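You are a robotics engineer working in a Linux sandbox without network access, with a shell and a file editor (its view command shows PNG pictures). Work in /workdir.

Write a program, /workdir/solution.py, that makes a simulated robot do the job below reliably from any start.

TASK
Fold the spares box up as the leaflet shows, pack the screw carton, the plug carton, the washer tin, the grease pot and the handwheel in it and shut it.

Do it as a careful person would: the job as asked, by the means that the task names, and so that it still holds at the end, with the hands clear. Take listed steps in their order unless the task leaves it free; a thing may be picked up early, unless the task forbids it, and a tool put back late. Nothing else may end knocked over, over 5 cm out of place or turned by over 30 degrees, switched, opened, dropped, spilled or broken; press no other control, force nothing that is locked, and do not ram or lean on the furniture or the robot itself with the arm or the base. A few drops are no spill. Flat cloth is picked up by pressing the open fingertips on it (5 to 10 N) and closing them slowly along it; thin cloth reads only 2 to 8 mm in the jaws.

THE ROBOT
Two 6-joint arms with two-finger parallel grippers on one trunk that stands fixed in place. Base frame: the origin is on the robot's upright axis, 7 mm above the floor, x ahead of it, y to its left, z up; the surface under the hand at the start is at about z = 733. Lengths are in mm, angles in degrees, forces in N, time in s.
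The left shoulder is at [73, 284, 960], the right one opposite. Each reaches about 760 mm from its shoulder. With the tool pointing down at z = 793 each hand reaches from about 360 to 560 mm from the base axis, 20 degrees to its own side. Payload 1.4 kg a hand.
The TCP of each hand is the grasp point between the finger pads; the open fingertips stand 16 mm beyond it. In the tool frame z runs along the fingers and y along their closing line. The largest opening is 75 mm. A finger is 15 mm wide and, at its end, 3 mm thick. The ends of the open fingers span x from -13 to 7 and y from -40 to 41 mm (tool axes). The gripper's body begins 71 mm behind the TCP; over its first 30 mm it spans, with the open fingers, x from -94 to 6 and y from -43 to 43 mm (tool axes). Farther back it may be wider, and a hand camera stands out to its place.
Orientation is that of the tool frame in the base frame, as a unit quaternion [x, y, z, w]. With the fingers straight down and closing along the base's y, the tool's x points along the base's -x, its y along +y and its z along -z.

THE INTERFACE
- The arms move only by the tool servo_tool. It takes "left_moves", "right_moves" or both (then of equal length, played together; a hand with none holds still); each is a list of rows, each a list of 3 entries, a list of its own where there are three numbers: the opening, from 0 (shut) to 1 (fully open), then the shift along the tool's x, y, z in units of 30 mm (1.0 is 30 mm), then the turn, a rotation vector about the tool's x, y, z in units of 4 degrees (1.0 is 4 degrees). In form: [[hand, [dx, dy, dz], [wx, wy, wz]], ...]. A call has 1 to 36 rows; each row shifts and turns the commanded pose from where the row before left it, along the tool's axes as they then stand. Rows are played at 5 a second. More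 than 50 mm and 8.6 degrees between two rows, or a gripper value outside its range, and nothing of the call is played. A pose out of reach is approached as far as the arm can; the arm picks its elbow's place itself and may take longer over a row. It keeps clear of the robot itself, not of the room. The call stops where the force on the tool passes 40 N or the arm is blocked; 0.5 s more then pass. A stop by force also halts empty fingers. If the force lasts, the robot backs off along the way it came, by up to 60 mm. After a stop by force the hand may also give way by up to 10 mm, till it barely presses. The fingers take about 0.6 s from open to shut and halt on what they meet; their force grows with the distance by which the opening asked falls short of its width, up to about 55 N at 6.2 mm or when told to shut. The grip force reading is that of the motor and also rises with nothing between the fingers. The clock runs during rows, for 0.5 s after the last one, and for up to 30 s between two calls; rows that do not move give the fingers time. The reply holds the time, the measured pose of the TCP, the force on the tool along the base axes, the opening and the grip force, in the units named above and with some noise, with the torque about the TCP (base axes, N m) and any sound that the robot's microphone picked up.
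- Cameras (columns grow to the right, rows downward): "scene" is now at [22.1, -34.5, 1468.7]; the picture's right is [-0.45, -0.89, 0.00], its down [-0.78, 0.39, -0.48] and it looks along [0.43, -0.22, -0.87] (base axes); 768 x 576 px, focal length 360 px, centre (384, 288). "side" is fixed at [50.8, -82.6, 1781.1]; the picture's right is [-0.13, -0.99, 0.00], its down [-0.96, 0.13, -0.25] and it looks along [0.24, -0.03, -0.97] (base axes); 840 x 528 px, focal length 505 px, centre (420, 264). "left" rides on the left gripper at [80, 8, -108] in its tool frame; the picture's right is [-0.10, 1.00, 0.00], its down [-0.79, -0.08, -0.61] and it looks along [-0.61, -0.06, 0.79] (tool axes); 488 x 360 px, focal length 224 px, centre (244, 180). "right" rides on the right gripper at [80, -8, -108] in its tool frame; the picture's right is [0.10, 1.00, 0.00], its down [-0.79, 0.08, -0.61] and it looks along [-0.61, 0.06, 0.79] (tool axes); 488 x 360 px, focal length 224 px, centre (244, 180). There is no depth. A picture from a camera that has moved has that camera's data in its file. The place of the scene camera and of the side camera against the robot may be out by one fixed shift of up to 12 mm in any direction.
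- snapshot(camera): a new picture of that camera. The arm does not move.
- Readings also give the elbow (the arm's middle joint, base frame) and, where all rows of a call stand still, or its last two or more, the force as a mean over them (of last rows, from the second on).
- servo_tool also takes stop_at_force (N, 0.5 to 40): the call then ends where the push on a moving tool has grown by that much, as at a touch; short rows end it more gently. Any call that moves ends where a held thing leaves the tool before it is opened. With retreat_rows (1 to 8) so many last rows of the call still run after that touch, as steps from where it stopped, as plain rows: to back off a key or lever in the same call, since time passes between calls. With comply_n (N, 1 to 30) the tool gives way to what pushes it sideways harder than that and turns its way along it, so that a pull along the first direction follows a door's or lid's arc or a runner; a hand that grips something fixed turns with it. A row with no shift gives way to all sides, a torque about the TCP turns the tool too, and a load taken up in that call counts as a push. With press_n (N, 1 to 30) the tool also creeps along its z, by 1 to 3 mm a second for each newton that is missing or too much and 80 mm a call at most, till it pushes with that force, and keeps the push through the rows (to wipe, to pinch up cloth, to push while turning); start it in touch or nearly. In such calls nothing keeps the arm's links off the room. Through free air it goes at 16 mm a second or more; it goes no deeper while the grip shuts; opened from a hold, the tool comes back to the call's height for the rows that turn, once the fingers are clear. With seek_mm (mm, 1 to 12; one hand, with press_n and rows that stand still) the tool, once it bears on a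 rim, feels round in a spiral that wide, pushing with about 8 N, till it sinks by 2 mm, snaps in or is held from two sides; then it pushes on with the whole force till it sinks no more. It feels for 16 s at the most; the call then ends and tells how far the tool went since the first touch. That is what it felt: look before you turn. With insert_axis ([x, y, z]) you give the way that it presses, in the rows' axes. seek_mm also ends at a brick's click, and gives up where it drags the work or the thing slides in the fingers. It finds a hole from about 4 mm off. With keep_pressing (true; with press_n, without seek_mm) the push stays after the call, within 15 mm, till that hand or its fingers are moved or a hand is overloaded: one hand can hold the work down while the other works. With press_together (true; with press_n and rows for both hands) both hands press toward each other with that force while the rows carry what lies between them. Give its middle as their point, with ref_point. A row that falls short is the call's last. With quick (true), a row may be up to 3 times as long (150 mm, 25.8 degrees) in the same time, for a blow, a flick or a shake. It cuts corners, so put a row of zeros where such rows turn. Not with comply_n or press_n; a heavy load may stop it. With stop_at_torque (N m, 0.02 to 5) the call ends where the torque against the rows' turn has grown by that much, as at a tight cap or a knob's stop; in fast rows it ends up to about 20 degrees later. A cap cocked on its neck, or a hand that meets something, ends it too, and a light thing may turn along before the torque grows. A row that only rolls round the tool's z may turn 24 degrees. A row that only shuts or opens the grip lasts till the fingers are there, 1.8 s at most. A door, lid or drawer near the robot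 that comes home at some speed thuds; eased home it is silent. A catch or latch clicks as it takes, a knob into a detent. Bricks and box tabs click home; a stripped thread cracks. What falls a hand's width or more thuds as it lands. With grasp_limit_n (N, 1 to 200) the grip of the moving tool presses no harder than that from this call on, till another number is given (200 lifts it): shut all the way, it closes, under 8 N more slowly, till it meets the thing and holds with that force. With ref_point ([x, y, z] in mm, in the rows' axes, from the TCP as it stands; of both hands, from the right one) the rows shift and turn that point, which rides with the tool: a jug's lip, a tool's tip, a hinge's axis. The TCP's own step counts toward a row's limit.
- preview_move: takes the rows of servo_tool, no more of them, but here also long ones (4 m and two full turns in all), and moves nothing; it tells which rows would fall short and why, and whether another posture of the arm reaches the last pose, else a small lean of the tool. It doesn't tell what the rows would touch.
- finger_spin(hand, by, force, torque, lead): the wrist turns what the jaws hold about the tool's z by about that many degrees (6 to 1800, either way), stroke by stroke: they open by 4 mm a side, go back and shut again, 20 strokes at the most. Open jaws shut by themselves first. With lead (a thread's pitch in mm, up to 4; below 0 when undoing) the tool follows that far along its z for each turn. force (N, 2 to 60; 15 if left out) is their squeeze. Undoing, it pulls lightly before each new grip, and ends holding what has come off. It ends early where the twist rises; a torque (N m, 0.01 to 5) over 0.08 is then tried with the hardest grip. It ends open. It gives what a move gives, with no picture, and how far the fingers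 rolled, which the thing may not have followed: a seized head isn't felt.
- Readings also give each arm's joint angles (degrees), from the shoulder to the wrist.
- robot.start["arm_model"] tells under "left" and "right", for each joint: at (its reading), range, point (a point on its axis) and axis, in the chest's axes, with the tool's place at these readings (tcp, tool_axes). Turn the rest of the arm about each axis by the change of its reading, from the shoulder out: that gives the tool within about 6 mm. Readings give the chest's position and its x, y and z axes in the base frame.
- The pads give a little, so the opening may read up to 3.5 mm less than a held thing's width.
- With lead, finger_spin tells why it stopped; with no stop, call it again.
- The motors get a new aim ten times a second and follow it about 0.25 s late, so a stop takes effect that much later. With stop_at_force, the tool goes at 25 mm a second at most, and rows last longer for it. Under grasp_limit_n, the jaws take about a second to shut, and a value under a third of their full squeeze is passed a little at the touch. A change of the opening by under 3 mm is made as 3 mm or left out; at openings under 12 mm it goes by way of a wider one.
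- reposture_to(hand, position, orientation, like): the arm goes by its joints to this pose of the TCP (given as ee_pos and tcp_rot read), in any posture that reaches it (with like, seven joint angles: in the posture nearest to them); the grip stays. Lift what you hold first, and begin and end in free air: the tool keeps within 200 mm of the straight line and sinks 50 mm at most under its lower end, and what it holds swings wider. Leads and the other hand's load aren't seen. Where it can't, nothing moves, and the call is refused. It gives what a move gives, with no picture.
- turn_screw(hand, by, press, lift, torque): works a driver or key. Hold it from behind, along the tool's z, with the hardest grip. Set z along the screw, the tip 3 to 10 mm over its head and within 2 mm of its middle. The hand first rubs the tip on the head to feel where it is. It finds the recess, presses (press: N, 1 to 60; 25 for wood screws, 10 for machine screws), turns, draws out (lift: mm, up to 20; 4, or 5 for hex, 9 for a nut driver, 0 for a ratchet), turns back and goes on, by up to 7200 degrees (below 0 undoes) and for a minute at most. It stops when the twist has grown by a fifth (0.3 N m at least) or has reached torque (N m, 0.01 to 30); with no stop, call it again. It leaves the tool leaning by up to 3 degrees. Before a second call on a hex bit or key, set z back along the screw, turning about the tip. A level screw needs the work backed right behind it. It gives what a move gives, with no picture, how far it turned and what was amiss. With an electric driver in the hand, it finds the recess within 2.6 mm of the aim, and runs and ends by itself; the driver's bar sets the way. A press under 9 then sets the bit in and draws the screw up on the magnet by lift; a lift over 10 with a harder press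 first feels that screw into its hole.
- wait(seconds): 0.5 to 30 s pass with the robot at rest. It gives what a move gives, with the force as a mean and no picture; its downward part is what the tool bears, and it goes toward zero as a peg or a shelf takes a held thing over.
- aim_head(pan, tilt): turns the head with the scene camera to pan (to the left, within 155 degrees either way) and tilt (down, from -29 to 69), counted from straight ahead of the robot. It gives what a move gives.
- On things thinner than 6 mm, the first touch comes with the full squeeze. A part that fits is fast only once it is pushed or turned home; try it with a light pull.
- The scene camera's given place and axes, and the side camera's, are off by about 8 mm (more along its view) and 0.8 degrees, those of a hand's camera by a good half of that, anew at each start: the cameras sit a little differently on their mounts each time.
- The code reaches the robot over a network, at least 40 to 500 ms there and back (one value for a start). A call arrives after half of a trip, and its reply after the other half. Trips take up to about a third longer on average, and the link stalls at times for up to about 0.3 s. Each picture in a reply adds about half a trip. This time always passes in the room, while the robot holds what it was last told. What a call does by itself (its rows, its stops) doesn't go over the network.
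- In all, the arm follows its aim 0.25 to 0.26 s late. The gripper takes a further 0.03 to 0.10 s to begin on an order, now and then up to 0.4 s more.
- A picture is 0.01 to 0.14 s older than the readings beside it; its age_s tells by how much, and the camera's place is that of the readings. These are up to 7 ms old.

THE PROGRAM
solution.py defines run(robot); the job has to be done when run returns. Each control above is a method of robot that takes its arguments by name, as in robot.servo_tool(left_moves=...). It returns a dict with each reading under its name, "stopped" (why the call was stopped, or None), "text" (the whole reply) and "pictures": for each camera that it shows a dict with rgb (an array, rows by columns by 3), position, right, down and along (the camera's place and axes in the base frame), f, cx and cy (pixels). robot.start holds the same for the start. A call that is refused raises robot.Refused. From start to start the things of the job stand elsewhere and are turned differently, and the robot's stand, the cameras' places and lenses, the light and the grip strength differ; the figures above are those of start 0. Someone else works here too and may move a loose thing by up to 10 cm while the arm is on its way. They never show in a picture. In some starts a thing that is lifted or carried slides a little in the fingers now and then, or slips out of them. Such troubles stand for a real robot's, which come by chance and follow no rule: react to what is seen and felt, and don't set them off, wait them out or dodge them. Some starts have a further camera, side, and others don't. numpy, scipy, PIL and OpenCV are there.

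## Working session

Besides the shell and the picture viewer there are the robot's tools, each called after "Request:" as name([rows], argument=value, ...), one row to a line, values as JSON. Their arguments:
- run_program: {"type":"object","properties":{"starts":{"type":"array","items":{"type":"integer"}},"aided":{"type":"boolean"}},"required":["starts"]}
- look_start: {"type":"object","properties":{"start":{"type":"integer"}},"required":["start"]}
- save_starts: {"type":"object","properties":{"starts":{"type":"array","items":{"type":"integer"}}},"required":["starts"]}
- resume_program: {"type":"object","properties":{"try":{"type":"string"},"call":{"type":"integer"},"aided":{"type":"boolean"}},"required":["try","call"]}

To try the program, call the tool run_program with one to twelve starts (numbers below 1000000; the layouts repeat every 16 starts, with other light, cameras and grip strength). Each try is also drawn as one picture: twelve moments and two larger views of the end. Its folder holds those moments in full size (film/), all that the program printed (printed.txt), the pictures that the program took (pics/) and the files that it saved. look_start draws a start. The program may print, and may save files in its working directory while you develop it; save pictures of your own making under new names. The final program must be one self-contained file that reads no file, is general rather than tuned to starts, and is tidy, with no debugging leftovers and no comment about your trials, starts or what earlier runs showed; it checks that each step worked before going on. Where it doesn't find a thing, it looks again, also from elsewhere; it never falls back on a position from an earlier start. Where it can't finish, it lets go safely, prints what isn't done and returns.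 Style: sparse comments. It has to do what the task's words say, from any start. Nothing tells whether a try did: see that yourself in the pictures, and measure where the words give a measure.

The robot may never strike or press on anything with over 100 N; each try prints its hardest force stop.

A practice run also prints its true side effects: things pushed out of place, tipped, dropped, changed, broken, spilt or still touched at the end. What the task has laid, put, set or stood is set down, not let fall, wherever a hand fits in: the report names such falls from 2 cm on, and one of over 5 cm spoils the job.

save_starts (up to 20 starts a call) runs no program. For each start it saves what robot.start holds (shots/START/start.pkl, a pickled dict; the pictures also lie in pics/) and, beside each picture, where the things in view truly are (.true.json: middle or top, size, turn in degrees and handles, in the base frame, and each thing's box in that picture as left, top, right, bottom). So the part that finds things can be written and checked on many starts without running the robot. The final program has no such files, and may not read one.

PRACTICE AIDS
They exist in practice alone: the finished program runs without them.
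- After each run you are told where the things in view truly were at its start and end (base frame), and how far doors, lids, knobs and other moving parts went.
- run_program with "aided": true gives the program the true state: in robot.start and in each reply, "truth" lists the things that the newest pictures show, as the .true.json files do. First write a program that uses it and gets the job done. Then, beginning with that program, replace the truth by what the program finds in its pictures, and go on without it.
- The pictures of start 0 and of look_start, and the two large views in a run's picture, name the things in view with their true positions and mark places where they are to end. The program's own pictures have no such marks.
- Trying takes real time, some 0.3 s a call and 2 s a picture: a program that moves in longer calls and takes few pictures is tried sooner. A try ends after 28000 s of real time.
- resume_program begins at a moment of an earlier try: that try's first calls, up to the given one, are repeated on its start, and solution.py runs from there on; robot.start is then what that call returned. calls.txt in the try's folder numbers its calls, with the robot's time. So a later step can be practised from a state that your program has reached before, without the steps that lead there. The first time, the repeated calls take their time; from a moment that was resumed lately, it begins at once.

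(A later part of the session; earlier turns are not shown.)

Request:
run_program(starts=[0,3,4,5,7,8,13,14,15,1,6,12], aided=true)

```text
start 0: the program ran to its end; ended at 1026 s after 373 calls; force stops 0; side effects: none; picture: runs/121_start0/film.png
truly, at the start (base frame, mm): spares box middle [368.0, -37.0, 734.0], turned -4.0 degrees; screw carton middle [322.0, -375.0, 744.0], turned 122.0 degrees; spares box inside top [368.0, -36.0, 736.0], turned -4.0 degrees; plug carton middle [238.0, -275.0, 744.0], turned -54.0 degrees; washer tin middle [456.0, -385.0, 743.0], turned 40.0 degrees; grease pot middle [239.0, -363.0, 745.0], turned 86.0 degrees; handwheel middle [570.0, -415.0, 745.0], turned -75.0 degrees; spares box left side middle [242.0, -28.0, 734.0], turned to 0.0 degrees (shut 90.0, open 0.0); spares box left back ear middle [251.0, 88.0, 734.0], turned to 0.0 degrees (shut 90.0, open 0.0); spares box left front ear middle [233.0, -145.0, 734.0], turned to -0.0 degrees (shut 90.0, open 0.0); spares box back wall middle [377.0, 79.0, 734.0], turned to -0.0 degrees (shut 90.0, open 0.0); spares box front wall middle [359.0, -153.0, 734.0], turned to -0.0 degrees (shut 90.0, open 0.0); spares box inner wall middle [355.0, -208.0, 734.0], turned to 0.0 degrees (shut 90.0, open 0.0); spares box wall top middle [357.0, -181.0, 734.0], turned to -0.0 degrees (shut 90.0, open 0.0); spares box left lid wing middle [269.0, 201.0, 734.0], turned to 0.0 degrees (shut 90.0, open 0.0); spares box right side middle [494.0, -47.0, 734.0], turned to 0.0 degrees (shut 90.0, open 0.0)
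truly, at the end (base frame, mm): spares box middle [353.0, 59.0, 734.0], turned -3.0 degrees; screw carton middle [322.0, -375.0, 744.0], turned 122.0 degrees; spares box inside top [353.0, 61.0, 736.0], turned -3.0 degrees; plug carton middle [238.0, -275.0, 744.0], turned -54.0 degrees; washer tin middle [456.0, -385.0, 743.0], turned 40.0 degrees; grease pot middle [239.0, -363.0, 745.0], turned 86.0 degrees; handwheel middle [570.0, -415.0, 745.0], turned -75.0 degrees; spares box left lid wing middle [251.0, 296.0, 734.0], turned to 0.0 degrees (shut 90.0, open 0.0); spares box lid middle [367.0, 286.0, 734.0], turned to 0.0 degrees (shut 90.0, open 0.0); spares box left back ear middle [234.0, 182.0, 734.0], turned to 0.1 degrees (shut 90.0, open 0.0); spares box lid flap middle [373.0, 392.0, 734.0], turned to 0.0 degrees (shut 90.0, open 0.0); spares box back wall middle [360.0, 175.0, 734.0], turned to -0.0 degrees (shut 90.0, open 0.0); spares box inner wall middle [343.0, -112.0, 735.0], turned to -0.0 degrees (shut 90.0, open 0.0); spares box right lid wing middle [483.0, 282.0, 734.0], turned to 0.0 degrees (shut 90.0, open 0.0); spares box wall top middle [345.0, -85.0, 734.0], turned to -0.0 degrees (shut 90.0, open 0.0); spares box left side middle [227.0, 67.0, 734.0], turned to 0.0 degrees (shut 90.0, open 0.0)
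truly, parts that move: spares box left side turns from 90 (shut) to 0 (open) degrees: 0 at the start, 0 to 0 on the way, 0 at the end; spares box left back ear turns from 90 (shut) to 0 (open) degrees: 0 at the start, 0 to 0.1 on the way, 0.1 at the end; spares box left front ear turns from 90 (shut) to 0 (open) degrees: -0 at the start, -0 to -0 on the way, 0 at the end; spares box back wall turns from 90 (shut) to 0 (open) degrees: -0 at the start, -0 to -0 on the way, -0 at the end; spares box front wall turns from 90 (shut) to 0 (open) degrees: -0 at the start, -0 to 0.1 on the way, 0.1 at the end; spares box inner wall turns from 90 (shut) to 0 (open) degrees: 0 at the start, 0 to 0 on the way, -0 at the end; spares box wall top turns from 90 (shut) to 0 (open) degrees: -0 at the start, -0 to -0 on the way, -0 at the end; spares box left lid wing turns from 90 (shut) to 0 (open) degrees: 0 at the start, 0 to 0 on the way, 0 at the end
ERR Failed('the right side could not be folded: the finger slipped off the card') ['job:2157', 'fold_sides:1735', 'fold:1730']

start 3: the program ran to its end; ended at 2022 s after 957 calls; force stops 1, the hardest at 40 N; side effects: none; picture: runs/121_start3/film.png
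truly, at the start (base frame, mm): spares box middle [340.0, 200.0, 744.0], turned 67.0 degrees; screw carton middle [456.0, -81.0, 754.0], turned 53.0 degrees; spares box inside top [338.0, 200.0, 746.0], turned 67.0 degrees; plug carton middle [572.0, -178.0, 754.0], turned 119.0 degrees; washer tin middle [692.0, -66.0, 753.0], turned -22.0 degrees; grease pot middle [578.0, -76.0, 755.0], turned 117.0 degrees; handwheel middle [598.0, 23.0, 755.0], turned 178.0 degrees; spares box left side middle [290.0, 84.0, 744.0], turned to 0.0 degrees (shut 90.0, open 0.0); spares box left back ear middle [183.0, 130.0, 744.0], turned to 0.0 degrees (shut 90.0, open 0.0); spares box back wall middle [233.0, 246.0, 744.0], turned to -0.0 degrees (shut 90.0, open 0.0); spares box left front ear middle [397.0, 37.0, 744.0], turned to -0.0 degrees (shut 90.0, open 0.0); spares box front wall middle [446.0, 153.0, 744.0], turned to -0.0 degrees (shut 90.0, open 0.0); spares box wall top middle [472.0, 142.0, 744.0], turned to -0.0 degrees (shut 90.0, open 0.0); spares box inner wall middle [497.0, 132.0, 744.0], turned to -0.0 degrees (shut 90.0, open 0.0); spares box right side middle [390.0, 315.0, 744.0], turned to 0.0 degrees (shut 90.0, open 0.0); spares box right back ear middle [284.0, 361.0, 744.0], turned to 0.0 degrees (shut 90.0, open 0.0)
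truly, at the end (base frame, mm): spares box middle [501.0, -90.0, 76.0], turned -77.0 degrees; screw carton middle [456.0, -81.0, 754.0], turned 53.0 degrees; spares box inside top [499.0, -91.0, 74.0], turned -77.0 degrees; plug carton middle [572.0, -178.0, 754.0], turned 119.0 degrees; washer tin middle [692.0, -66.0, 753.0], turned -22.0 degrees; grease pot middle [578.0, -76.0, 755.0], turned 117.0 degrees; handwheel middle [598.0, 23.0, 755.0], turned 178.0 degrees; leaflet middle [486.0, 420.0, 890.0], turned -51.0 degrees; door middle [127.0, -693.0, 1002.0], turned to 0.0 degrees (shut 0.0, open 100.0)
truly, parts that move: spares box left side turns from 90 (shut) to 0 (open) degrees: 0 at the start, 0 to 152 on the way, 88.4 at the end; spares box left back ear turns from 90 (shut) to 0 (open) degrees: 0 at the start, -46.2 to 159.4 on the way, 80.4 at the end; spares box back wall turns from 90 (shut) to 0 (open) degrees: -0 at the start, -0.8 to 5.1 on the way, 5.1 at the end; spares box left front ear turns from 90 (shut) to 0 (open) degrees: -0 at the start, -46.2 to 159.1 on the way, 91.5 at the end; spares box front wall turns from 90 (shut) to 0 (open) degrees: -0 at the start, -1 to 108.7 on the way, 67.2 at the end; spares box wall top turns from 90 (shut) to 0 (open) degrees: -0 at the start, -0.3 to 51.6 on the way, 3 at the end; spares box inner wall turns from 90 (shut) to 0 (open) degrees: -0 at the start, -2.6 to 12.6 on the way, -0.4 at the end; spares box right side turns from 90 (shut) to 0 (open) degrees: 0 at the start, 0 to 148.1 on the way, 62.1 at the end
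ERR Failed('the box is not to be seen') ['job:2157', 'fold:1724', 'inspect:1132']

start 4: the program ran to its end; ended at 634 s after 288 calls; force stops 0; side effects: none; picture: runs/121_start4/film.png
truly, at the start (base frame, mm): spares box middle [277.0, 114.0, 735.0], turned 50.0 degrees; screw carton middle [582.0, 98.0, 744.0], turned -172.0 degrees; spares box inside top [276.0, 115.0, 736.0], turned 50.0 degrees; plug carton middle [528.0, -80.0, 744.0], turned 152.0 degrees; washer tin middle [643.0, -9.0, 743.0], turned -101.0 degrees; grease pot middle [614.0, -111.0, 745.0], turned -165.0 degrees; handwheel middle [527.0, -187.0, 745.0], turned -127.0 degrees; spares box back wall middle [188.0, 188.0, 735.0], turned to -0.0 degrees (shut 90.0, open 0.0); spares box left front ear middle [287.0, -58.0, 735.0], turned to -0.0 degrees (shut 90.0, open 0.0); spares box left side middle [197.0, 16.0, 735.0], turned to 0.0 degrees (shut 90.0, open 0.0); spares box front wall middle [367.0, 39.0, 735.0], turned to -0.0 degrees (shut 90.0, open 0.0); spares box right side middle [358.0, 211.0, 735.0], turned to 0.0 degrees (shut 90.0, open 0.0); spares box wall top middle [388.0, 21.0, 735.0], turned to -0.0 degrees (shut 90.0, open 0.0); spares box right back ear middle [269.0, 284.0, 735.0], turned to 0.0 degrees (shut 90.0, open 0.0); spares box inner wall middle [409.0, 4.0, 735.0], turned to 0.0 degrees (shut 90.0, open 0.0); spares box right front ear middle [448.0, 135.0, 735.0], turned to -0.0 degrees (shut 90.0, open 0.0)
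truly, at the end (base frame, mm): spares box middle [321.0, 54.0, 735.0], turned 48.0 degrees; screw carton middle [582.0, 98.0, 744.0], turned -172.0 degrees; spares box inside top [320.0, 55.0, 736.0], turned 48.0 degrees; plug carton middle [528.0, -80.0, 744.0], turned 152.0 degrees; washer tin middle [643.0, -9.0, 743.0], turned -101.0 degrees; grease pot middle [614.0, -111.0, 745.0], turned -165.0 degrees; handwheel middle [527.0, -187.0, 745.0], turned -127.0 degrees; leaflet middle [423.0, 368.0, 880.0], turned -41.0 degrees; spares box right lid wing middle [228.0, 295.0, 735.0], turned to 0.0 degrees (shut 90.0, open 0.0); spares box right back ear middle [320.0, 225.0, 735.0], turned to 0.0 degrees (shut 90.0, open 0.0); spares box lid middle [153.0, 206.0, 735.0], turned to -0.0 degrees (shut 90.0, open 0.0); spares box back wall middle [235.0, 132.0, 735.0], turned to -0.0 degrees (shut 90.0, open 0.0); spares box left front ear middle [324.0, -118.0, 735.0], turned to 0.0 degrees (shut 90.0, open 0.0); spares box right side middle [406.0, 148.0, 735.0], turned to 0.0 degrees (shut 90.0, open 0.0); spares box left side middle [237.0, -40.0, 735.0], turned to 0.0 degrees (shut 90.0, open 0.0); spares box inner wall middle [449.0, -61.0, 735.0], turned to -0.0 degrees (shut 90.0, open 0.0)
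truly, parts that move: spares box back wall turns from 90 (shut) to 0 (open) degrees: -0 at the start, -0 to -0 on the way, -0 at the end; spares box left front ear turns from 90 (shut) to 0 (open) degrees: -0 at the start, -0 to -0 on the way, 0 at the end; spares box left side turns from 90 (shut) to 0 (open) degrees: 0 at the start, 0 to 0 on the way, 0 at the end; spares box front wall turns from 90 (shut) to 0 (open) degrees: -0 at the start, -0 to -0 on the way, 0 at the end; spares box right side turns from 90 (shut) to 0 (open) degrees: 0 at the start, 0 to 12 on the way, 0 at the end; spares box wall top turns from 90 (shut) to 0 (open) degrees: -0 at the start, -0 to -0 on the way, -0 at the end; spares box right back ear turns from 90 (shut) to 0 (open) degrees: 0 at the start, 0 to 0 on the way, 0 at the end; spares box inner wall turns from 90 (shut) to 0 (open) degrees: 0 at the start, 0 to 0 on the way, -0 at the end
ERR Failed('the right side could not be folded: the finger slipped off the card') ['job:2157', 'fold_sides:1735', 'fold:1730']

start 5: the program ran to its end; ended at 2684 s after 1363 calls; force stops 1, the hardest at 40 N; side effects: spares on the floor; pk screws on the floor; pk plugs on the floor; pk washers on the floor; pk grease on the floor; pk wheel on the floor; picture: runs/121_start5/film.png
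truly, at the start (base frame, mm): spares box middle [350.0, 201.0, 748.0], turned 80.0 degrees; screw carton middle [690.0, -38.0, 758.0], turned 133.0 degrees; spares box inside top [348.0, 201.0, 750.0], turned 80.0 degrees; plug carton middle [627.0, -152.0, 758.0], turned -113.0 degrees; washer tin middle [636.0, 151.0, 757.0], turned 66.0 degrees; grease pot middle [564.0, -89.0, 759.0], turned 107.0 degrees; handwheel middle [475.0, -53.0, 759.0], turned 88.0 degrees; spares box back wall middle [236.0, 221.0, 748.0], turned to -0.0 degrees (shut 90.0, open 0.0); spares box right side middle [372.0, 325.0, 748.0], turned to 0.0 degrees (shut 90.0, open 0.0); leaflet middle [520.0, 396.0, 894.0], turned -45.0 degrees; spares box right back ear middle [258.0, 345.0, 748.0], turned to 0.0 degrees (shut 90.0, open 0.0); spares box front wall middle [465.0, 180.0, 748.0], turned to -0.0 degrees (shut 90.0, open 0.0); spares box left side middle [328.0, 77.0, 748.0], turned to 0.0 degrees (shut 90.0, open 0.0); spares box wall top middle [492.0, 176.0, 748.0], turned to -0.0 degrees (shut 90.0, open 0.0); spares box left back ear middle [214.0, 97.0, 748.0], turned to 0.0 degrees (shut 90.0, open 0.0); spares box right front ear middle [488.0, 304.0, 748.0], turned to -0.0 degrees (shut 90.0, open 0.0)
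truly, at the end (base frame, mm): spares box middle [382.0, -325.0, 111.0], turned -120.0 degrees; screw carton middle [403.0, -412.0, 20.0], turned 66.0 degrees; spares box inside top [379.0, -325.0, 111.0], turned -120.0 degrees; plug carton middle [319.0, -602.0, 18.0], turned 77.0 degrees; washer tin middle [345.0, -348.0, 20.0], turned -16.0 degrees; grease pot middle [-83.0, -761.0, 19.0], turned 152.0 degrees; handwheel middle [143.0, -665.0, 31.0], turned -129.0 degrees; leaflet middle [522.0, 398.0, 894.0], turned -45.0 degrees; door middle [269.0, -745.0, 1006.0], turned to 0.0 degrees (shut 0.0, open 100.0)
truly, parts that move: spares box back wall turns from 90 (shut) to 0 (open) degrees: -0 at the start, -0.3 to 90.5 on the way, 70.7 at the end; spares box right side turns from 90 (shut) to 0 (open) degrees: 0 at the start, 0 to 147.8 on the way, 89 at the end; spares box right back ear turns from 90 (shut) to 0 (open) degrees: 0 at the start, -31.3 to 156.9 on the way, 97.1 at the end; spares box front wall turns from 90 (shut) to 0 (open) degrees: -0 at the start, -5.1 to 111.9 on the way, 89.4 at the end; spares box left side turns from 90 (shut) to 0 (open) degrees: 0 at the start, 0 to 148.6 on the way, 88.9 at the end; spares box wall top turns from 90 (shut) to 0 (open) degrees: -0 at the start, -0.1 to 98.5 on the way, 84.3 at the end; spares box left back ear turns from 90 (shut) to 0 (open) degrees: 0 at the start, -33.5 to 161.1 on the way, 97.7 at the end; spares box right front ear turns from 90 (shut) to 0 (open) degrees: -0 at the start, -31.4 to 158.1 on the way, 89.6 at the end
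ERR Failed('the box is not to be seen') ['job:2157', 'fold:1724', 'inspect:1132']

start 7: the program ran to its end; ended at 1022 s after 435 calls; force stops 0; side effects: none; picture: runs/121_start7/film.png
truly, at the start (base frame, mm): spares box middle [331.0, 212.0, 738.0], turned 42.0 degrees; screw carton middle [481.0, -110.0, 748.0], turned 104.0 degrees; spares box inside top [330.0, 214.0, 740.0], turned 42.0 degrees; plug carton middle [554.0, -15.0, 748.0], turned 109.0 degrees; washer tin middle [599.0, 65.0, 747.0], turned 40.0 degrees; grease pot middle [653.0, -22.0, 749.0], turned -37.0 degrees; handwheel middle [611.0, -132.0, 749.0], turned 81.0 degrees; spares box back wall middle [253.0, 298.0, 738.0], turned to -0.0 degrees (shut 90.0, open 0.0); spares box front wall middle [410.0, 126.0, 738.0], turned to -0.0 degrees (shut 90.0, open 0.0); spares box left front ear middle [317.0, 41.0, 738.0], turned to -0.0 degrees (shut 90.0, open 0.0); spares box right side middle [425.0, 297.0, 738.0], turned to 0.0 degrees (shut 90.0, open 0.0); spares box left side middle [238.0, 127.0, 738.0], turned to 0.0 degrees (shut 90.0, open 0.0); leaflet middle [434.0, 435.0, 884.0], turned -44.0 degrees; spares box wall top middle [429.0, 106.0, 738.0], turned to -0.0 degrees (shut 90.0, open 0.0); spares box right back ear middle [346.0, 383.0, 738.0], turned to 0.0 degrees (shut 90.0, open 0.0); spares box right front ear middle [504.0, 210.0, 738.0], turned to -0.0 degrees (shut 90.0, open 0.0)
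truly, at the end (base frame, mm): spares box middle [329.0, 120.0, 739.0], turned 55.0 degrees; screw carton middle [481.0, -110.0, 748.0], turned 104.0 degrees; spares box inside top [327.0, 121.0, 740.0], turned 55.0 degrees; plug carton middle [554.0, -15.0, 748.0], turned 109.0 degrees; washer tin middle [599.0, 65.0, 747.0], turned 40.0 degrees; grease pot middle [653.0, -22.0, 749.0], turned -37.0 degrees; handwheel middle [611.0, -132.0, 749.0], turned 81.0 degrees; spares box right lid wing middle [206.0, 347.0, 739.0], turned to 0.2 degrees (shut 90.0, open 0.0); spares box right back ear middle [306.0, 290.0, 739.0], turned to 0.6 degrees (shut 90.0, open 0.0); leaflet middle [434.0, 435.0, 884.0], turned -44.0 degrees; spares box lid middle [142.0, 250.0, 738.0], turned to 0.0 degrees (shut 90.0, open 0.0); spares box back wall middle [233.0, 187.0, 738.0], turned to -0.0 degrees (shut 90.0, open 0.0); spares box right side middle [401.0, 224.0, 739.0], turned to 0.3 degrees (shut 90.0, open 0.0); spares box lid flap middle [55.0, 311.0, 739.0], turned to 0.0 degrees (shut 90.0, open 0.0); spares box left back ear middle [171.0, 89.0, 763.0], turned to -33.4 degrees (shut 90.0, open 0.0); spares box left lid wing middle [73.0, 157.0, 739.0], turned to 0.0 degrees (shut 90.0, open 0.0)
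truly, parts that move: spares box back wall turns from 90 (shut) to 0 (open) degrees: -0 at the start, -0.1 to 0.1 on the way, -0 at the end; spares box front wall turns from 90 (shut) to 0 (open) degrees: -0 at the start, -0 to 0.1 on the way, 0 at the end; spares box left front ear turns from 90 (shut) to 0 (open) degrees: -0 at the start, -59.4 to 4.8 on the way, -31.3 at the end; spares box right side turns from 90 (shut) to 0 (open) degrees: 0 at the start, 0 to 13.5 on the way, 0.3 at the end; spares box left side turns from 90 (shut) to 0 (open) degrees: 0 at the start, 0 to 156.1 on the way, 91.6 at the end; spares box wall top turns from 90 (shut) to 0 (open) degrees: -0 at the start, -0 to -0 on the way, -0 at the end; spares box right back ear turns from 90 (shut) to 0 (open) degrees: 0 at the start, 0 to 0.6 on the way, 0.6 at the end; spares box right front ear turns from 90 (shut) to 0 (open) degrees: -0 at the start, -0 to 0.1 on the way, 0.1 at the end
ERR Failed('the right side could not be folded: the finger slipped off the card') ['job:2157', 'fold_sides:1735', 'fold:1730']

start 8: the program ran to its end; ended at 2427 s after 1184 calls; force stops 0; side effects: spares is still touched; picture: runs/121_start8/film.png
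truly, at the start (base frame, mm): spares box middle [303.0, 182.0, 751.0], turned 49.0 degrees; screw carton middle [479.0, -46.0, 761.0], turned 11.0 degrees; spares box inside top [302.0, 183.0, 753.0], turned 49.0 degrees; plug carton middle [620.0, -161.0, 761.0], turned -17.0 degrees; washer tin middle [543.0, 36.0, 760.0], turned -72.0 degrees; grease pot middle [349.0, -31.0, 762.0], turned 43.0 degrees; handwheel middle [610.0, -18.0, 762.0], turned -154.0 degrees; spares box front wall middle [391.0, 106.0, 751.0], turned to -0.0 degrees (shut 90.0, open 0.0); spares box left side middle [220.0, 87.0, 751.0], turned to 0.0 degrees (shut 90.0, open 0.0); spares box wall top middle [412.0, 88.0, 751.0], turned to -0.0 degrees (shut 90.0, open 0.0); spares box left front ear middle [309.0, 10.0, 751.0], turned to -0.0 degrees (shut 90.0, open 0.0); spares box inner wall middle [433.0, 70.0, 751.0], turned to 0.0 degrees (shut 90.0, open 0.0); spares box back wall middle [215.0, 258.0, 751.0], turned to -0.0 degrees (shut 90.0, open 0.0); spares box right side middle [385.0, 278.0, 751.0], turned to 0.0 degrees (shut 90.0, open 0.0); spares box right front ear middle [474.0, 201.0, 751.0], turned to -0.0 degrees (shut 90.0, open 0.0); leaflet middle [402.0, 391.0, 897.0], turned -40.0 degrees
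truly, at the end (base frame, mm): spares box middle [335.0, 98.0, 751.0], turned 67.0 degrees; screw carton middle [490.0, -173.0, 761.0], turned 50.0 degrees; spares box inside top [333.0, 99.0, 753.0], turned 67.0 degrees; plug carton middle [620.0, -161.0, 761.0], turned -17.0 degrees; washer tin middle [569.0, -69.0, 760.0], turned -81.0 degrees; grease pot middle [429.0, -116.0, 762.0], turned 4.0 degrees; handwheel middle [610.0, -18.0, 762.0], turned -154.0 degrees; spares box left back ear middle [220.0, 65.0, 778.0], turned to 81.5 degrees (shut 90.0, open 0.0); spares box back wall middle [228.0, 144.0, 751.0], turned to 0.0 degrees (shut 90.0, open 0.0); spares box left side middle [294.0, 3.0, 776.0], turned to 86.1 degrees (shut 90.0, open 0.0); spares box right back ear middle [277.0, 205.0, 776.0], turned to 74.8 degrees (shut 90.0, open 0.0); spares box right side middle [375.0, 192.0, 776.0], turned to 88.8 degrees (shut 90.0, open 0.0); spares box left front ear middle [381.0, -3.0, 778.0], turned to 101.3 degrees (shut 90.0, open 0.0); spares box front wall middle [440.0, 53.0, 760.0], turned to 21.5 degrees (shut 90.0, open 0.0); spares box right front ear middle [445.0, 130.0, 777.0], turned to 89.8 degrees (shut 90.0, open 0.0); spares box inner wall middle [450.0, 49.0, 798.0], turned to 1.6 degrees (shut 90.0, open 0.0)
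truly, parts that move: spares box front wall turns from 90 (shut) to 0 (open) degrees: -0 at the start, -5.5 to 105.1 on the way, 21.5 at the end; spares box left side turns from 90 (shut) to 0 (open) degrees: 0 at the start, 0 to 145.5 on the way, 86.1 at the end; spares box wall top turns from 90 (shut) to 0 (open) degrees: -0 at the start, -0.2 to 162.3 on the way, 90.1 at the end; spares box left front ear turns from 90 (shut) to 0 (open) degrees: -0 at the start, -25.1 to 170.5 on the way, 101.3 at the end; spares box inner wall turns from 90 (shut) to 0 (open) degrees: 0 at the start, -18.1 to 15.3 on the way, 1.6 at the end; spares box back wall turns from 90 (shut) to 0 (open) degrees: -0 at the start, -0.6 to 1.2 on the way, 0 at the end; spares box right side turns from 90 (shut) to 0 (open) degrees: 0 at the start, 0 to 149.7 on the way, 88.8 at the end; spares box right front ear turns from 90 (shut) to 0 (open) degrees: -0 at the start, -38.8 to 170.6 on the way, 89.8 at the end
ERR Refused('-0.10567260840053298 is not a number from 0 to 1') ['job:2157', 'fold:1718', 'lock_front:1676', '__enter__:141', 'working:1334', 'approach:1314', 'travel:606', 'go:597', 'play:421', 'call:2047', 'call:68', '_answer:54']

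start 13: the program ran to its end; ended at 2309 s after 1163 calls; force stops 0; side effects: none; picture: runs/121_start13/film.png
truly, at the start (base frame, mm): spares box middle [295.0, 156.0, 739.0], turned 55.0 degrees; screw carton middle [515.0, -45.0, 749.0], turned 13.0 degrees; spares box inside top [294.0, 157.0, 741.0], turned 55.0 degrees; plug carton middle [574.0, -115.0, 749.0], turned -70.0 degrees; washer tin middle [636.0, 107.0, 748.0], turned 145.0 degrees; grease pot middle [684.0, -69.0, 750.0], turned 9.0 degrees; handwheel middle [581.0, 59.0, 750.0], turned -107.0 degrees; leaflet middle [391.0, 367.0, 885.0], turned -39.0 degrees; spares box back wall middle [200.0, 222.0, 739.0], turned to -0.0 degrees (shut 90.0, open 0.0); spares box front wall middle [391.0, 89.0, 739.0], turned to -0.0 degrees (shut 90.0, open 0.0); spares box left side middle [223.0, 52.0, 739.0], turned to 0.0 degrees (shut 90.0, open 0.0); spares box right side middle [367.0, 259.0, 739.0], turned to 0.0 degrees (shut 90.0, open 0.0); spares box wall top middle [414.0, 74.0, 739.0], turned to -0.0 degrees (shut 90.0, open 0.0); spares box left back ear middle [128.0, 118.0, 739.0], turned to 0.0 degrees (shut 90.0, open 0.0); spares box right back ear middle [272.0, 325.0, 739.0], turned to 0.0 degrees (shut 90.0, open 0.0); spares box left front ear middle [320.0, -15.0, 739.0], turned to -0.0 degrees (shut 90.0, open 0.0)
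truly, at the end (base frame, mm): spares box middle [420.0, -67.0, 739.0], turned 34.0 degrees; screw carton middle [462.0, -71.0, 752.0], turned 4.0 degrees; spares box inside top [419.0, -66.0, 741.0], turned 34.0 degrees; plug carton middle [394.0, -118.0, 752.0], turned 34.0 degrees; washer tin middle [347.0, -63.0, 751.0], turned -4.0 degrees; grease pot middle [386.0, -24.0, 753.0], turned 12.0 degrees; handwheel middle [441.0, -6.0, 753.0], turned -51.0 degrees; leaflet middle [391.0, 367.0, 885.0], turned -39.0 degrees; spares box left front ear middle [408.0, -181.0, 764.0], turned to 89.6 degrees (shut 90.0, open 0.0); spares box left side middle [335.0, -123.0, 764.0], turned to 90.1 degrees (shut 90.0, open 0.0); spares box left lid wing middle [336.0, -117.0, 766.0], turned to 88.0 degrees (shut 90.0, open 0.0); spares box wall top middle [469.0, -141.0, 789.0], turned to 79.5 degrees (shut 90.0, open 0.0); spares box inner wall middle [466.0, -138.0, 765.0], turned to 99.5 degrees (shut 90.0, open 0.0); spares box front wall middle [470.0, -144.0, 764.0], turned to 89.5 degrees (shut 90.0, open 0.0); spares box left back ear middle [309.0, -34.0, 764.0], turned to 89.4 degrees (shut 90.0, open 0.0); spares box lid middle [416.0, -61.0, 785.0], turned to 94.6 degrees (shut 90.0, open 0.0)
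truly, parts that move: spares box back wall turns from 90 (shut) to 0 (open) degrees: -0 at the start, -0.2 to 90.5 on the way, 87.6 at the end; spares box front wall turns from 90 (shut) to 0 (open) degrees: -0 at the start, -1.7 to 91.1 on the way, 89.5 at the end; spares box left side turns from 90 (shut) to 0 (open) degrees: 0 at the start, 0 to 147.7 on the way, 90.1 at the end; spares box right side turns from 90 (shut) to 0 (open) degrees: 0 at the start, 0 to 150.9 on the way, 89.6 at the end; spares box wall top turns from 90 (shut) to 0 (open) degrees: -0 at the start, -0.5 to 98.2 on the way, 79.5 at the end; spares box left back ear turns from 90 (shut) to 0 (open) degrees: 0 at the start, -30.5 to 161.9 on the way, 89.4 at the end; spares box right back ear turns from 90 (shut) to 0 (open) degrees: 0 at the start, -42.5 to 153.1 on the way, 89.7 at the end; spares box left front ear turns from 90 (shut) to 0 (open) degrees: -0 at the start, -30.5 to 156.3 on the way, 89.6 at the end

start 14: the program ran to its end; ended at 1853 s after 887 calls; force stops 1, the hardest at 40 N; side effects: spares is still touched; picture: runs/121_start14/film.png
truly, at the start (base frame, mm): spares box middle [344.0, 95.0, 737.0], turned 30.0 degrees; screw carton middle [582.0, -260.0, 747.0], turned -131.0 degrees; spares box inside top [344.0, 96.0, 739.0], turned 30.0 degrees; plug carton middle [658.0, 85.0, 747.0], turned 91.0 degrees; washer tin middle [559.0, -90.0, 746.0], turned 14.0 degrees; grease pot middle [501.0, -149.0, 748.0], turned -111.0 degrees; handwheel middle [724.0, -137.0, 748.0], turned 79.0 degrees; spares box back wall middle [287.0, 196.0, 737.0], turned to -0.0 degrees (shut 90.0, open 0.0); spares box left side middle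 [235.0, 32.0, 737.0], turned to 0.0 degrees (shut 90.0, open 0.0); spares box front wall middle [402.0, -6.0, 737.0], turned to -0.0 degrees (shut 90.0, open 0.0); spares box left back ear middle [178.0, 133.0, 737.0], turned to 0.0 degrees (shut 90.0, open 0.0); spares box right side middle [454.0, 157.0, 737.0], turned to 0.0 degrees (shut 90.0, open 0.0); spares box wall top middle [416.0, -31.0, 737.0], turned to -0.0 degrees (shut 90.0, open 0.0); spares box left front ear middle [293.0, -70.0, 737.0], turned to -0.0 degrees (shut 90.0, open 0.0); spares box right back ear middle [397.0, 257.0, 737.0], turned to 0.0 degrees (shut 90.0, open 0.0); spares box inner wall middle [429.0, -55.0, 737.0], turned to 0.0 degrees (shut 90.0, open 0.0)
truly, at the end (base frame, mm): spares box middle [344.0, 42.0, 737.0], turned 45.0 degrees; screw carton middle [582.0, -260.0, 747.0], turned -131.0 degrees; spares box inside top [343.0, 43.0, 739.0], turned 45.0 degrees; plug carton middle [658.0, 85.0, 747.0], turned 91.0 degrees; washer tin middle [559.0, -90.0, 746.0], turned 14.0 degrees; grease pot middle [501.0, -149.0, 748.0], turned -111.0 degrees; handwheel middle [724.0, -137.0, 748.0], turned 79.0 degrees; spares box back wall middle [261.0, 124.0, 737.0], turned to 0.0 degrees (shut 90.0, open 0.0); spares box right back ear middle [332.0, 161.0, 764.0], turned to 80.8 degrees (shut 90.0, open 0.0); spares box right side middle [417.0, 115.0, 762.0], turned to 86.1 degrees (shut 90.0, open 0.0); spares box left back ear middle [225.0, 53.0, 764.0], turned to 80.7 degrees (shut 90.0, open 0.0); spares box left side middle [271.0, -32.0, 762.0], turned to 85.4 degrees (shut 90.0, open 0.0); spares box right front ear middle [461.0, 31.0, 764.0], turned to 84.4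 degrees (shut 90.0, open 0.0); spares box front wall middle [420.0, -33.0, 757.0], turned to 52.7 degrees (shut 90.0, open 0.0); spares box inner wall middle [416.0, -29.0, 796.0], turned to 65.4 degrees (shut 90.0, open 0.0); spares box lid middle [182.0, 202.0, 737.0], turned to -0.0 degrees (shut 90.0, open 0.0)
truly, parts that move: spares box back wall turns from 90 (shut) to 0 (open) degrees: -0 at the start, -0.2 to 9 on the way, 0 at the end; spares box left side turns from 90 (shut) to 0 (open) degrees: 0 at the start, 0 to 147.3 on the way, 85.4 at the end; spares box front wall turns from 90 (shut) to 0 (open) degrees: -0 at the start, -6.3 to 94.4 on the way, 52.7 at the end; spares box left back ear turns from 90 (shut) to 0 (open) degrees: 0 at the start, -28.7 to 158.1 on the way, 80.7 at the end; spares box right side turns from 90 (shut) to 0 (open) degrees: 0 at the start, 0 to 145.9 on the way, 86.1 at the end; spares box wall top turns from 90 (shut) to 0 (open) degrees: -0 at the start, -0.6 to 64.4 on the way, 30.1 at the end; spares box left front ear turns from 90 (shut) to 0 (open) degrees: -0 at the start, -28.8 to 160.2 on the way, 84 at the end; spares box right back ear turns from 90 (shut) to 0 (open) degrees: 0 at the start, -26.8 to 158.9 on the way, 80.8 at the end
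ERR Refused('-0.002209784171272015 is not a number from 0 to 1') ['job:2157', 'fold:1718', 'lock_front:1676', '__enter__:141', 'working:1334', 'approach:1314', 'travel:606', 'go:597', 'play:421', 'call:2047', 'call:68', '_answer:54']

start 15: the program ran to its end; ended at 1191 s after 532 calls; force stops 0; side effects: none; picture: runs/121_start15/film.png
truly, at the start (base frame, mm): spares box middle [304.0, 93.0, 737.0], turned 39.0 degrees; screw carton middle [739.0, -176.0, 746.0], turned -156.0 degrees; spares box inside top [303.0, 94.0, 738.0], turned 39.0 degrees; plug carton middle [561.0, 37.0, 746.0], turned -11.0 degrees; washer tin middle [501.0, -118.0, 745.0], turned 3.0 degrees; grease pot middle [644.0, -110.0, 747.0], turned 25.0 degrees; handwheel middle [655.0, 70.0, 747.0], turned 119.0 degrees; spares box back wall middle [230.0, 183.0, 737.0], turned to -0.0 degrees (shut 90.0, open 0.0); spares box left side middle [206.0, 13.0, 737.0], turned to 0.0 degrees (shut 90.0, open 0.0); spares box front wall middle [377.0, 3.0, 737.0], turned to -0.0 degrees (shut 90.0, open 0.0); spares box right side middle [401.0, 173.0, 737.0], turned to 0.0 degrees (shut 90.0, open 0.0); spares box left front ear middle [281.0, -78.0, 737.0], turned to -0.0 degrees (shut 90.0, open 0.0); spares box wall top middle [395.0, -19.0, 737.0], turned to -0.0 degrees (shut 90.0, open 0.0); spares box right back ear middle [328.0, 262.0, 737.0], turned to 0.0 degrees (shut 90.0, open 0.0); spares box inner wall middle [412.0, -40.0, 737.0], turned to 0.0 degrees (shut 90.0, open 0.0); spares box lid middle [160.0, 269.0, 737.0], turned to 0.0 degrees (shut 90.0, open 0.0)
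truly, at the end (base frame, mm): spares box middle [385.0, 103.0, 737.0], turned 57.0 degrees; screw carton middle [739.0, -176.0, 746.0], turned -156.0 degrees; spares box inside top [384.0, 104.0, 738.0], turned 57.0 degrees; plug carton middle [525.0, -232.0, 746.0], turned 41.0 degrees; washer tin middle [501.0, -118.0, 745.0], turned 3.0 degrees; grease pot middle [644.0, -110.0, 747.0], turned 25.0 degrees; handwheel middle [655.0, 70.0, 747.0], turned 119.0 degrees; spares box right lid wing middle [254.0, 325.0, 737.0], turned to 0.0 degrees (shut 90.0, open 0.0); spares box right back ear middle [346.0, 256.0, 761.0], turned to -8.3 degrees (shut 90.0, open 0.0); spares box lid middle [194.0, 225.0, 737.0], turned to -0.0 degrees (shut 90.0, open 0.0); leaflet middle [479.0, 305.0, 882.0], turned -45.0 degrees; spares box lid flap middle [104.0, 283.0, 737.0], turned to 0.0 degrees (shut 90.0, open 0.0); spares box back wall middle [287.0, 166.0, 737.0], turned to 0.0 degrees (shut 90.0, open 0.0); spares box right side middle [441.0, 190.0, 761.0], turned to 84.5 degrees (shut 90.0, open 0.0); spares box left lid wing middle [129.0, 129.0, 737.0], turned to 0.0 degrees (shut 90.0, open 0.0); spares box left back ear middle [220.0, 59.0, 737.0], turned to 0.5 degrees (shut 90.0, open 0.0)
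truly, parts that move: spares box back wall turns from 90 (shut) to 0 (open) degrees: -0 at the start, -0.2 to -0 on the way, 0 at the end; spares box left side turns from 90 (shut) to 0 (open) degrees: 0 at the start, 0 to 13 on the way, 0 at the end; spares box front wall turns from 90 (shut) to 0 (open) degrees: -0 at the start, -0 to 0.1 on the way, 0 at the end; spares box right side turns from 90 (shut) to 0 (open) degrees: 0 at the start, 0 to 144.3 on the way, 84.5 at the end; spares box left front ear turns from 90 (shut) to 0 (open) degrees: -0 at the start, -0 to 0.1 on the way, 0.1 at the end; spares box wall top turns from 90 (shut) to 0 (open) degrees: -0 at the start, -0 to -0 on the way, -0 at the end; spares box right back ear turns from 90 (shut) to 0 (open) degrees: 0 at the start, -21.8 to 0 on the way, -8.3 at the end; spares box inner wall turns from 90 (shut) to 0 (open) degrees: 0 at the start, 0 to 0 on the way, -0 at the end
ERR Failed('the left side could not be folded: the finger slipped off the card') ['job:2157', 'fold_sides:1735', 'fold:1730']

start 1: the program ran to its end; ended at 2660 s after 1227 calls; force stops 1, the hardest at 40 N; side effects: none; picture: runs/121_start1/film.png
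truly, at the start (base frame, mm): spares box middle [330.0, 161.0, 736.0], turned 40.0 degrees; screw carton middle [421.0, -96.0, 745.0], turned -42.0 degrees; spares box inside top [329.0, 163.0, 737.0], turned 40.0 degrees; plug carton middle [535.0, -1.0, 745.0], turned 167.0 degrees; washer tin middle [616.0, 31.0, 744.0], turned 161.0 degrees; grease pot middle [578.0, -118.0, 746.0], turned -61.0 degrees; handwheel middle [712.0, -34.0, 746.0], turned -94.0 degrees; spares box left side middle [233.0, 81.0, 736.0], turned to 0.0 degrees (shut 90.0, open 0.0); spares box left front ear middle [308.0, -10.0, 736.0], turned to -0.0 degrees (shut 90.0, open 0.0); spares box back wall middle [255.0, 251.0, 736.0], turned to -0.0 degrees (shut 90.0, open 0.0); spares box left back ear middle [159.0, 170.0, 736.0], turned to 0.0 degrees (shut 90.0, open 0.0); spares box front wall middle [404.0, 72.0, 736.0], turned to -0.0 degrees (shut 90.0, open 0.0); spares box wall top middle [422.0, 51.0, 736.0], turned to -0.0 degrees (shut 90.0, open 0.0); spares box right side middle [427.0, 242.0, 736.0], turned to 0.0 degrees (shut 90.0, open 0.0); leaflet middle [451.0, 390.0, 881.0], turned -50.0 degrees; spares box inner wall middle [439.0, 30.0, 736.0], turned to 0.0 degrees (shut 90.0, open 0.0)
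truly, at the end (base frame, mm): spares box middle [349.0, 179.0, 736.0], turned 84.0 degrees; screw carton middle [490.0, -189.0, 745.0], turned 58.0 degrees; spares box inside top [347.0, 179.0, 737.0], turned 84.0 degrees; plug carton middle [382.0, -86.0, 745.0], turned -122.0 degrees; washer tin middle [460.0, -98.0, 744.0], turned -79.0 degrees; grease pot middle [578.0, -118.0, 746.0], turned -61.0 degrees; handwheel middle [712.0, -34.0, 746.0], turned -94.0 degrees; spares box right back ear middle [265.0, 262.0, 760.0], turned to 81.5 degrees (shut 90.0, open 0.0); spares box right side middle [360.0, 279.0, 760.0], turned to 90.8 degrees (shut 90.0, open 0.0); leaflet middle [457.0, 397.0, 881.0], turned -48.0 degrees; spares box right lid wing middle [132.0, 319.0, 736.0], turned to 0.1 degrees (shut 90.0, open 0.0); spares box back wall middle [233.0, 191.0, 736.0], turned to 0.0 degrees (shut 90.0, open 0.0); spares box lid middle [123.0, 203.0, 736.0], turned to -0.0 degrees (shut 90.0, open 0.0); spares box right front ear middle [445.0, 241.0, 760.0], turned to 88.5 degrees (shut 90.0, open 0.0); spares box left back ear middle [251.0, 114.0, 760.0], turned to 84.4 degrees (shut 90.0, open 0.0); spares box inner wall middle [442.0, 169.0, 786.0], turned to 79.7 degrees (shut 90.0, open 0.0)
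truly, parts that move: spares box left side turns from 90 (shut) to 0 (open) degrees: 0 at the start, 0 to 150.2 on the way, 89.3 at the end; spares box left front ear turns from 90 (shut) to 0 (open) degrees: -0 at the start, -40.6 to 160.3 on the way, 87.3 at the end; spares box back wall turns from 90 (shut) to 0 (open) degrees: -0 at the start, -0.3 to 3.4 on the way, 0 at the end; spares box left back ear turns from 90 (shut) to 0 (open) degrees: 0 at the start, -42.2 to 161.8 on the way, 84.4 at the end; spares box front wall turns from 90 (shut) to 0 (open) degrees: -0 at the start, -4.7 to 110.5 on the way, 57.5 at the end; spares box wall top turns from 90 (shut) to 0 (open) degrees: -0 at the start, -0.1 to 96.5 on the way, 36.6 at the end; spares box right side turns from 90 (shut) to 0 (open) degrees: 0 at the start, 0 to 161.2 on the way, 90.8 at the end; spares box inner wall turns from 90 (shut) to 0 (open) degrees: 0 at the start, -3.3 to 136 on the way, 79.7 at the end
ERR Failed('the inner wall could not be folded: the inner wall does not go down') ['job:2157', 'fold:1730']

start 6: the program ran to its end; ended at 2388 s after 1095 calls; force stops 0; side effects: none; picture: runs/121_start6/film.png
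truly, at the start (base frame, mm): spares box middle [335.0, 76.0, 745.0], turned 51.0 degrees; screw carton middle [470.0, -177.0, 754.0], turned 123.0 degrees; spares box inside top [333.0, 77.0, 746.0], turned 51.0 degrees; plug carton middle [526.0, -247.0, 754.0], turned 160.0 degrees; washer tin middle [609.0, -49.0, 753.0], turned 41.0 degrees; grease pot middle [671.0, -262.0, 755.0], turned 34.0 degrees; handwheel middle [718.0, -99.0, 755.0], turned 64.0 degrees; spares box left front ear middle [346.0, -96.0, 745.0], turned to -0.0 degrees (shut 90.0, open 0.0); spares box back wall middle [245.0, 149.0, 745.0], turned to -0.0 degrees (shut 90.0, open 0.0); spares box left side middle [255.0, -22.0, 745.0], turned to 0.0 degrees (shut 90.0, open 0.0); spares box front wall middle [425.0, 2.0, 745.0], turned to -0.0 degrees (shut 90.0, open 0.0); spares box right side middle [414.0, 174.0, 745.0], turned to 0.0 degrees (shut 90.0, open 0.0); spares box wall top middle [447.0, -15.0, 745.0], turned to -0.0 degrees (shut 90.0, open 0.0); spares box left back ear middle [165.0, 51.0, 745.0], turned to 0.0 degrees (shut 90.0, open 0.0); spares box right back ear middle [325.0, 246.0, 745.0], turned to 0.0 degrees (shut 90.0, open 0.0); spares box right front ear middle [505.0, 99.0, 745.0], turned to -0.0 degrees (shut 90.0, open 0.0)
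truly, at the end (base frame, mm): spares box middle [351.0, 49.0, 745.0], turned 58.0 degrees; screw carton middle [470.0, -177.0, 754.0], turned 123.0 degrees; spares box inside top [349.0, 50.0, 746.0], turned 58.0 degrees; plug carton middle [526.0, -247.0, 754.0], turned 160.0 degrees; washer tin middle [609.0, -49.0, 753.0], turned 41.0 degrees; grease pot middle [671.0, -262.0, 755.0], turned 34.0 degrees; handwheel middle [718.0, -99.0, 755.0], turned 64.0 degrees; spares box right lid wing middle [217.0, 270.0, 745.0], turned to 0.0 degrees (shut 90.0, open 0.0); spares box right back ear middle [314.0, 161.0, 770.0], turned to 84.5 degrees (shut 90.0, open 0.0); leaflet middle [494.0, 293.0, 891.0], turned -45.0 degrees; spares box lid middle [158.0, 170.0, 745.0], turned to -0.0 degrees (shut 90.0, open 0.0); spares box back wall middle [252.0, 111.0, 745.0], turned to -0.0 degrees (shut 90.0, open 0.0); spares box right side middle [405.0, 136.0, 770.0], turned to 88.4 degrees (shut 90.0, open 0.0); spares box left side middle [297.0, -37.0, 770.0], turned to 89.5 degrees (shut 90.0, open 0.0); spares box left back ear middle [234.0, 35.0, 770.0], turned to 83.2 degrees (shut 90.0, open 0.0); spares box left front ear middle [391.0, -62.0, 770.0], turned to 80.1 degrees (shut 90.0, open 0.0)
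truly, parts that move: spares box left front ear turns from 90 (shut) to 0 (open) degrees: -0 at the start, -40.3 to 154.8 on the way, 80.1 at the end; spares box back wall turns from 90 (shut) to 0 (open) degrees: -0 at the start, -0.1 to 4.8 on the way, -0 at the end; spares box left side turns from 90 (shut) to 0 (open) degrees: 0 at the start, 0 to 150.1 on the way, 89.5 at the end; spares box front wall turns from 90 (shut) to 0 (open) degrees: -0 at the start, -2.2 to 20.5 on the way, 7.8 at the end; spares box right side turns from 90 (shut) to 0 (open) degrees: 0 at the start, 0 to 150.5 on the way, 88.4 at the end; spares box wall top turns from 90 (shut) to 0 (open) degrees: -0 at the start, -0.2 to 88 on the way, 44.2 at the end; spares box left back ear turns from 90 (shut) to 0 (open) degrees: 0 at the start, -40.3 to 155.9 on the way, 83.2 at the end; spares box right back ear turns from 90 (shut) to 0 (open) degrees: 0 at the start, -41.8 to 160 on the way, 84.5 at the end
ERR Failed('the inner wall could not be folded: it springs back') ['job:2157', 'fold:1730']

start 12: the program ran to its end; ended at 2185 s after 1071 calls; force stops 0; side effects: none; picture: runs/121_start12/film.png
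truly, at the start (base frame, mm): spares box middle [340.0, 34.0, 742.0], turned 44.0 degrees; screw carton middle [490.0, -228.0, 752.0], turned -105.0 degrees; spares box inside top [339.0, 35.0, 744.0], turned 44.0 degrees; plug carton middle [673.0, -34.0, 752.0], turned -43.0 degrees; washer tin middle [559.0, -162.0, 751.0], turned 178.0 degrees; grease pot middle [594.0, -225.0, 753.0], turned -139.0 degrees; handwheel middle [603.0, 69.0, 753.0], turned 52.0 degrees; spares box back wall middle [259.0, 117.0, 742.0], turned to -0.0 degrees (shut 90.0, open 0.0); spares box left front ear middle [332.0, -138.0, 742.0], turned to -0.0 degrees (shut 90.0, open 0.0); spares box right side middle [430.0, 122.0, 742.0], turned to 0.0 degrees (shut 90.0, open 0.0); spares box right back ear middle [349.0, 205.0, 742.0], turned to 0.0 degrees (shut 90.0, open 0.0); leaflet middle [459.0, 287.0, 888.0], turned -51.0 degrees; spares box left side middle [250.0, -54.0, 742.0], turned to 0.0 degrees (shut 90.0, open 0.0); spares box left back ear middle [169.0, 29.0, 742.0], turned to 0.0 degrees (shut 90.0, open 0.0); spares box front wall middle [421.0, -49.0, 742.0], turned to -0.0 degrees (shut 90.0, open 0.0); spares box lid middle [181.0, 196.0, 742.0], turned to 0.0 degrees (shut 90.0, open 0.0)
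truly, at the end (base frame, mm): spares box middle [388.0, -141.0, 742.0], turned 4.0 degrees; screw carton middle [428.0, -168.0, 755.0], turned 155.0 degrees; spares box inside top [388.0, -139.0, 744.0], turned 4.0 degrees; plug carton middle [345.0, -176.0, 755.0], turned -116.0 degrees; washer tin middle [377.0, -85.0, 754.0], turned -58.0 degrees; grease pot middle [437.0, -99.0, 756.0], turned -164.0 degrees; handwheel middle [333.0, -106.0, 756.0], turned 46.0 degrees; spares box left front ear middle [322.0, -234.0, 767.0], turned to 89.6 degrees (shut 90.0, open 0.0); leaflet middle [459.0, 287.0, 888.0], turned -51.0 degrees; spares box wall top middle [394.0, -229.0, 792.0], turned to 79.9 degrees (shut 90.0, open 0.0); spares box front wall middle [394.0, -232.0, 767.0], turned to 89.5 degrees (shut 90.0, open 0.0); spares box inner wall middle [394.0, -225.0, 768.0], turned to 99.2 degrees (shut 90.0, open 0.0); spares box left side middle [286.0, -148.0, 767.0], turned to 90.0 degrees (shut 90.0, open 0.0); spares box left lid wing middle [290.0, -145.0, 769.0], turned to 87.9 degrees (shut 90.0, open 0.0); spares box lid flap middle [393.0, -222.0, 764.0], turned to 87.9 degrees (shut 90.0, open 0.0); spares box lid middle [387.0, -136.0, 788.0], turned to 92.3 degrees (shut 90.0, open 0.0)
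truly, parts that move: spares box back wall turns from 90 (shut) to 0 (open) degrees: -0 at the start, -0.2 to 90.5 on the way, 89.9 at the end; spares box left front ear turns from 90 (shut) to 0 (open) degrees: -0 at the start, -47 to 160.3 on the way, 89.6 at the end; spares box right side turns from 90 (shut) to 0 (open) degrees: 0 at the start, 0 to 151.5 on the way, 89.4 at the end; spares box right back ear turns from 90 (shut) to 0 (open) degrees: 0 at the start, -44.2 to 162.1 on the way, 89.6 at the end; spares box left side turns from 90 (shut) to 0 (open) degrees: 0 at the start, 0 to 152.2 on the way, 90 at the end; spares box left back ear turns from 90 (shut) to 0 (open) degrees: 0 at the start, -47 to 158.9 on the way, 89.6 at the end; spares box front wall turns from 90 (shut) to 0 (open) degrees: -0 at the start, -0.6 to 91.3 on the way, 89.5 at the end; spares box lid turns from 90 (shut) to 0 (open) degrees: 0 at the start, -0.1 to 92.3 on the way, 92.3 at the end
```

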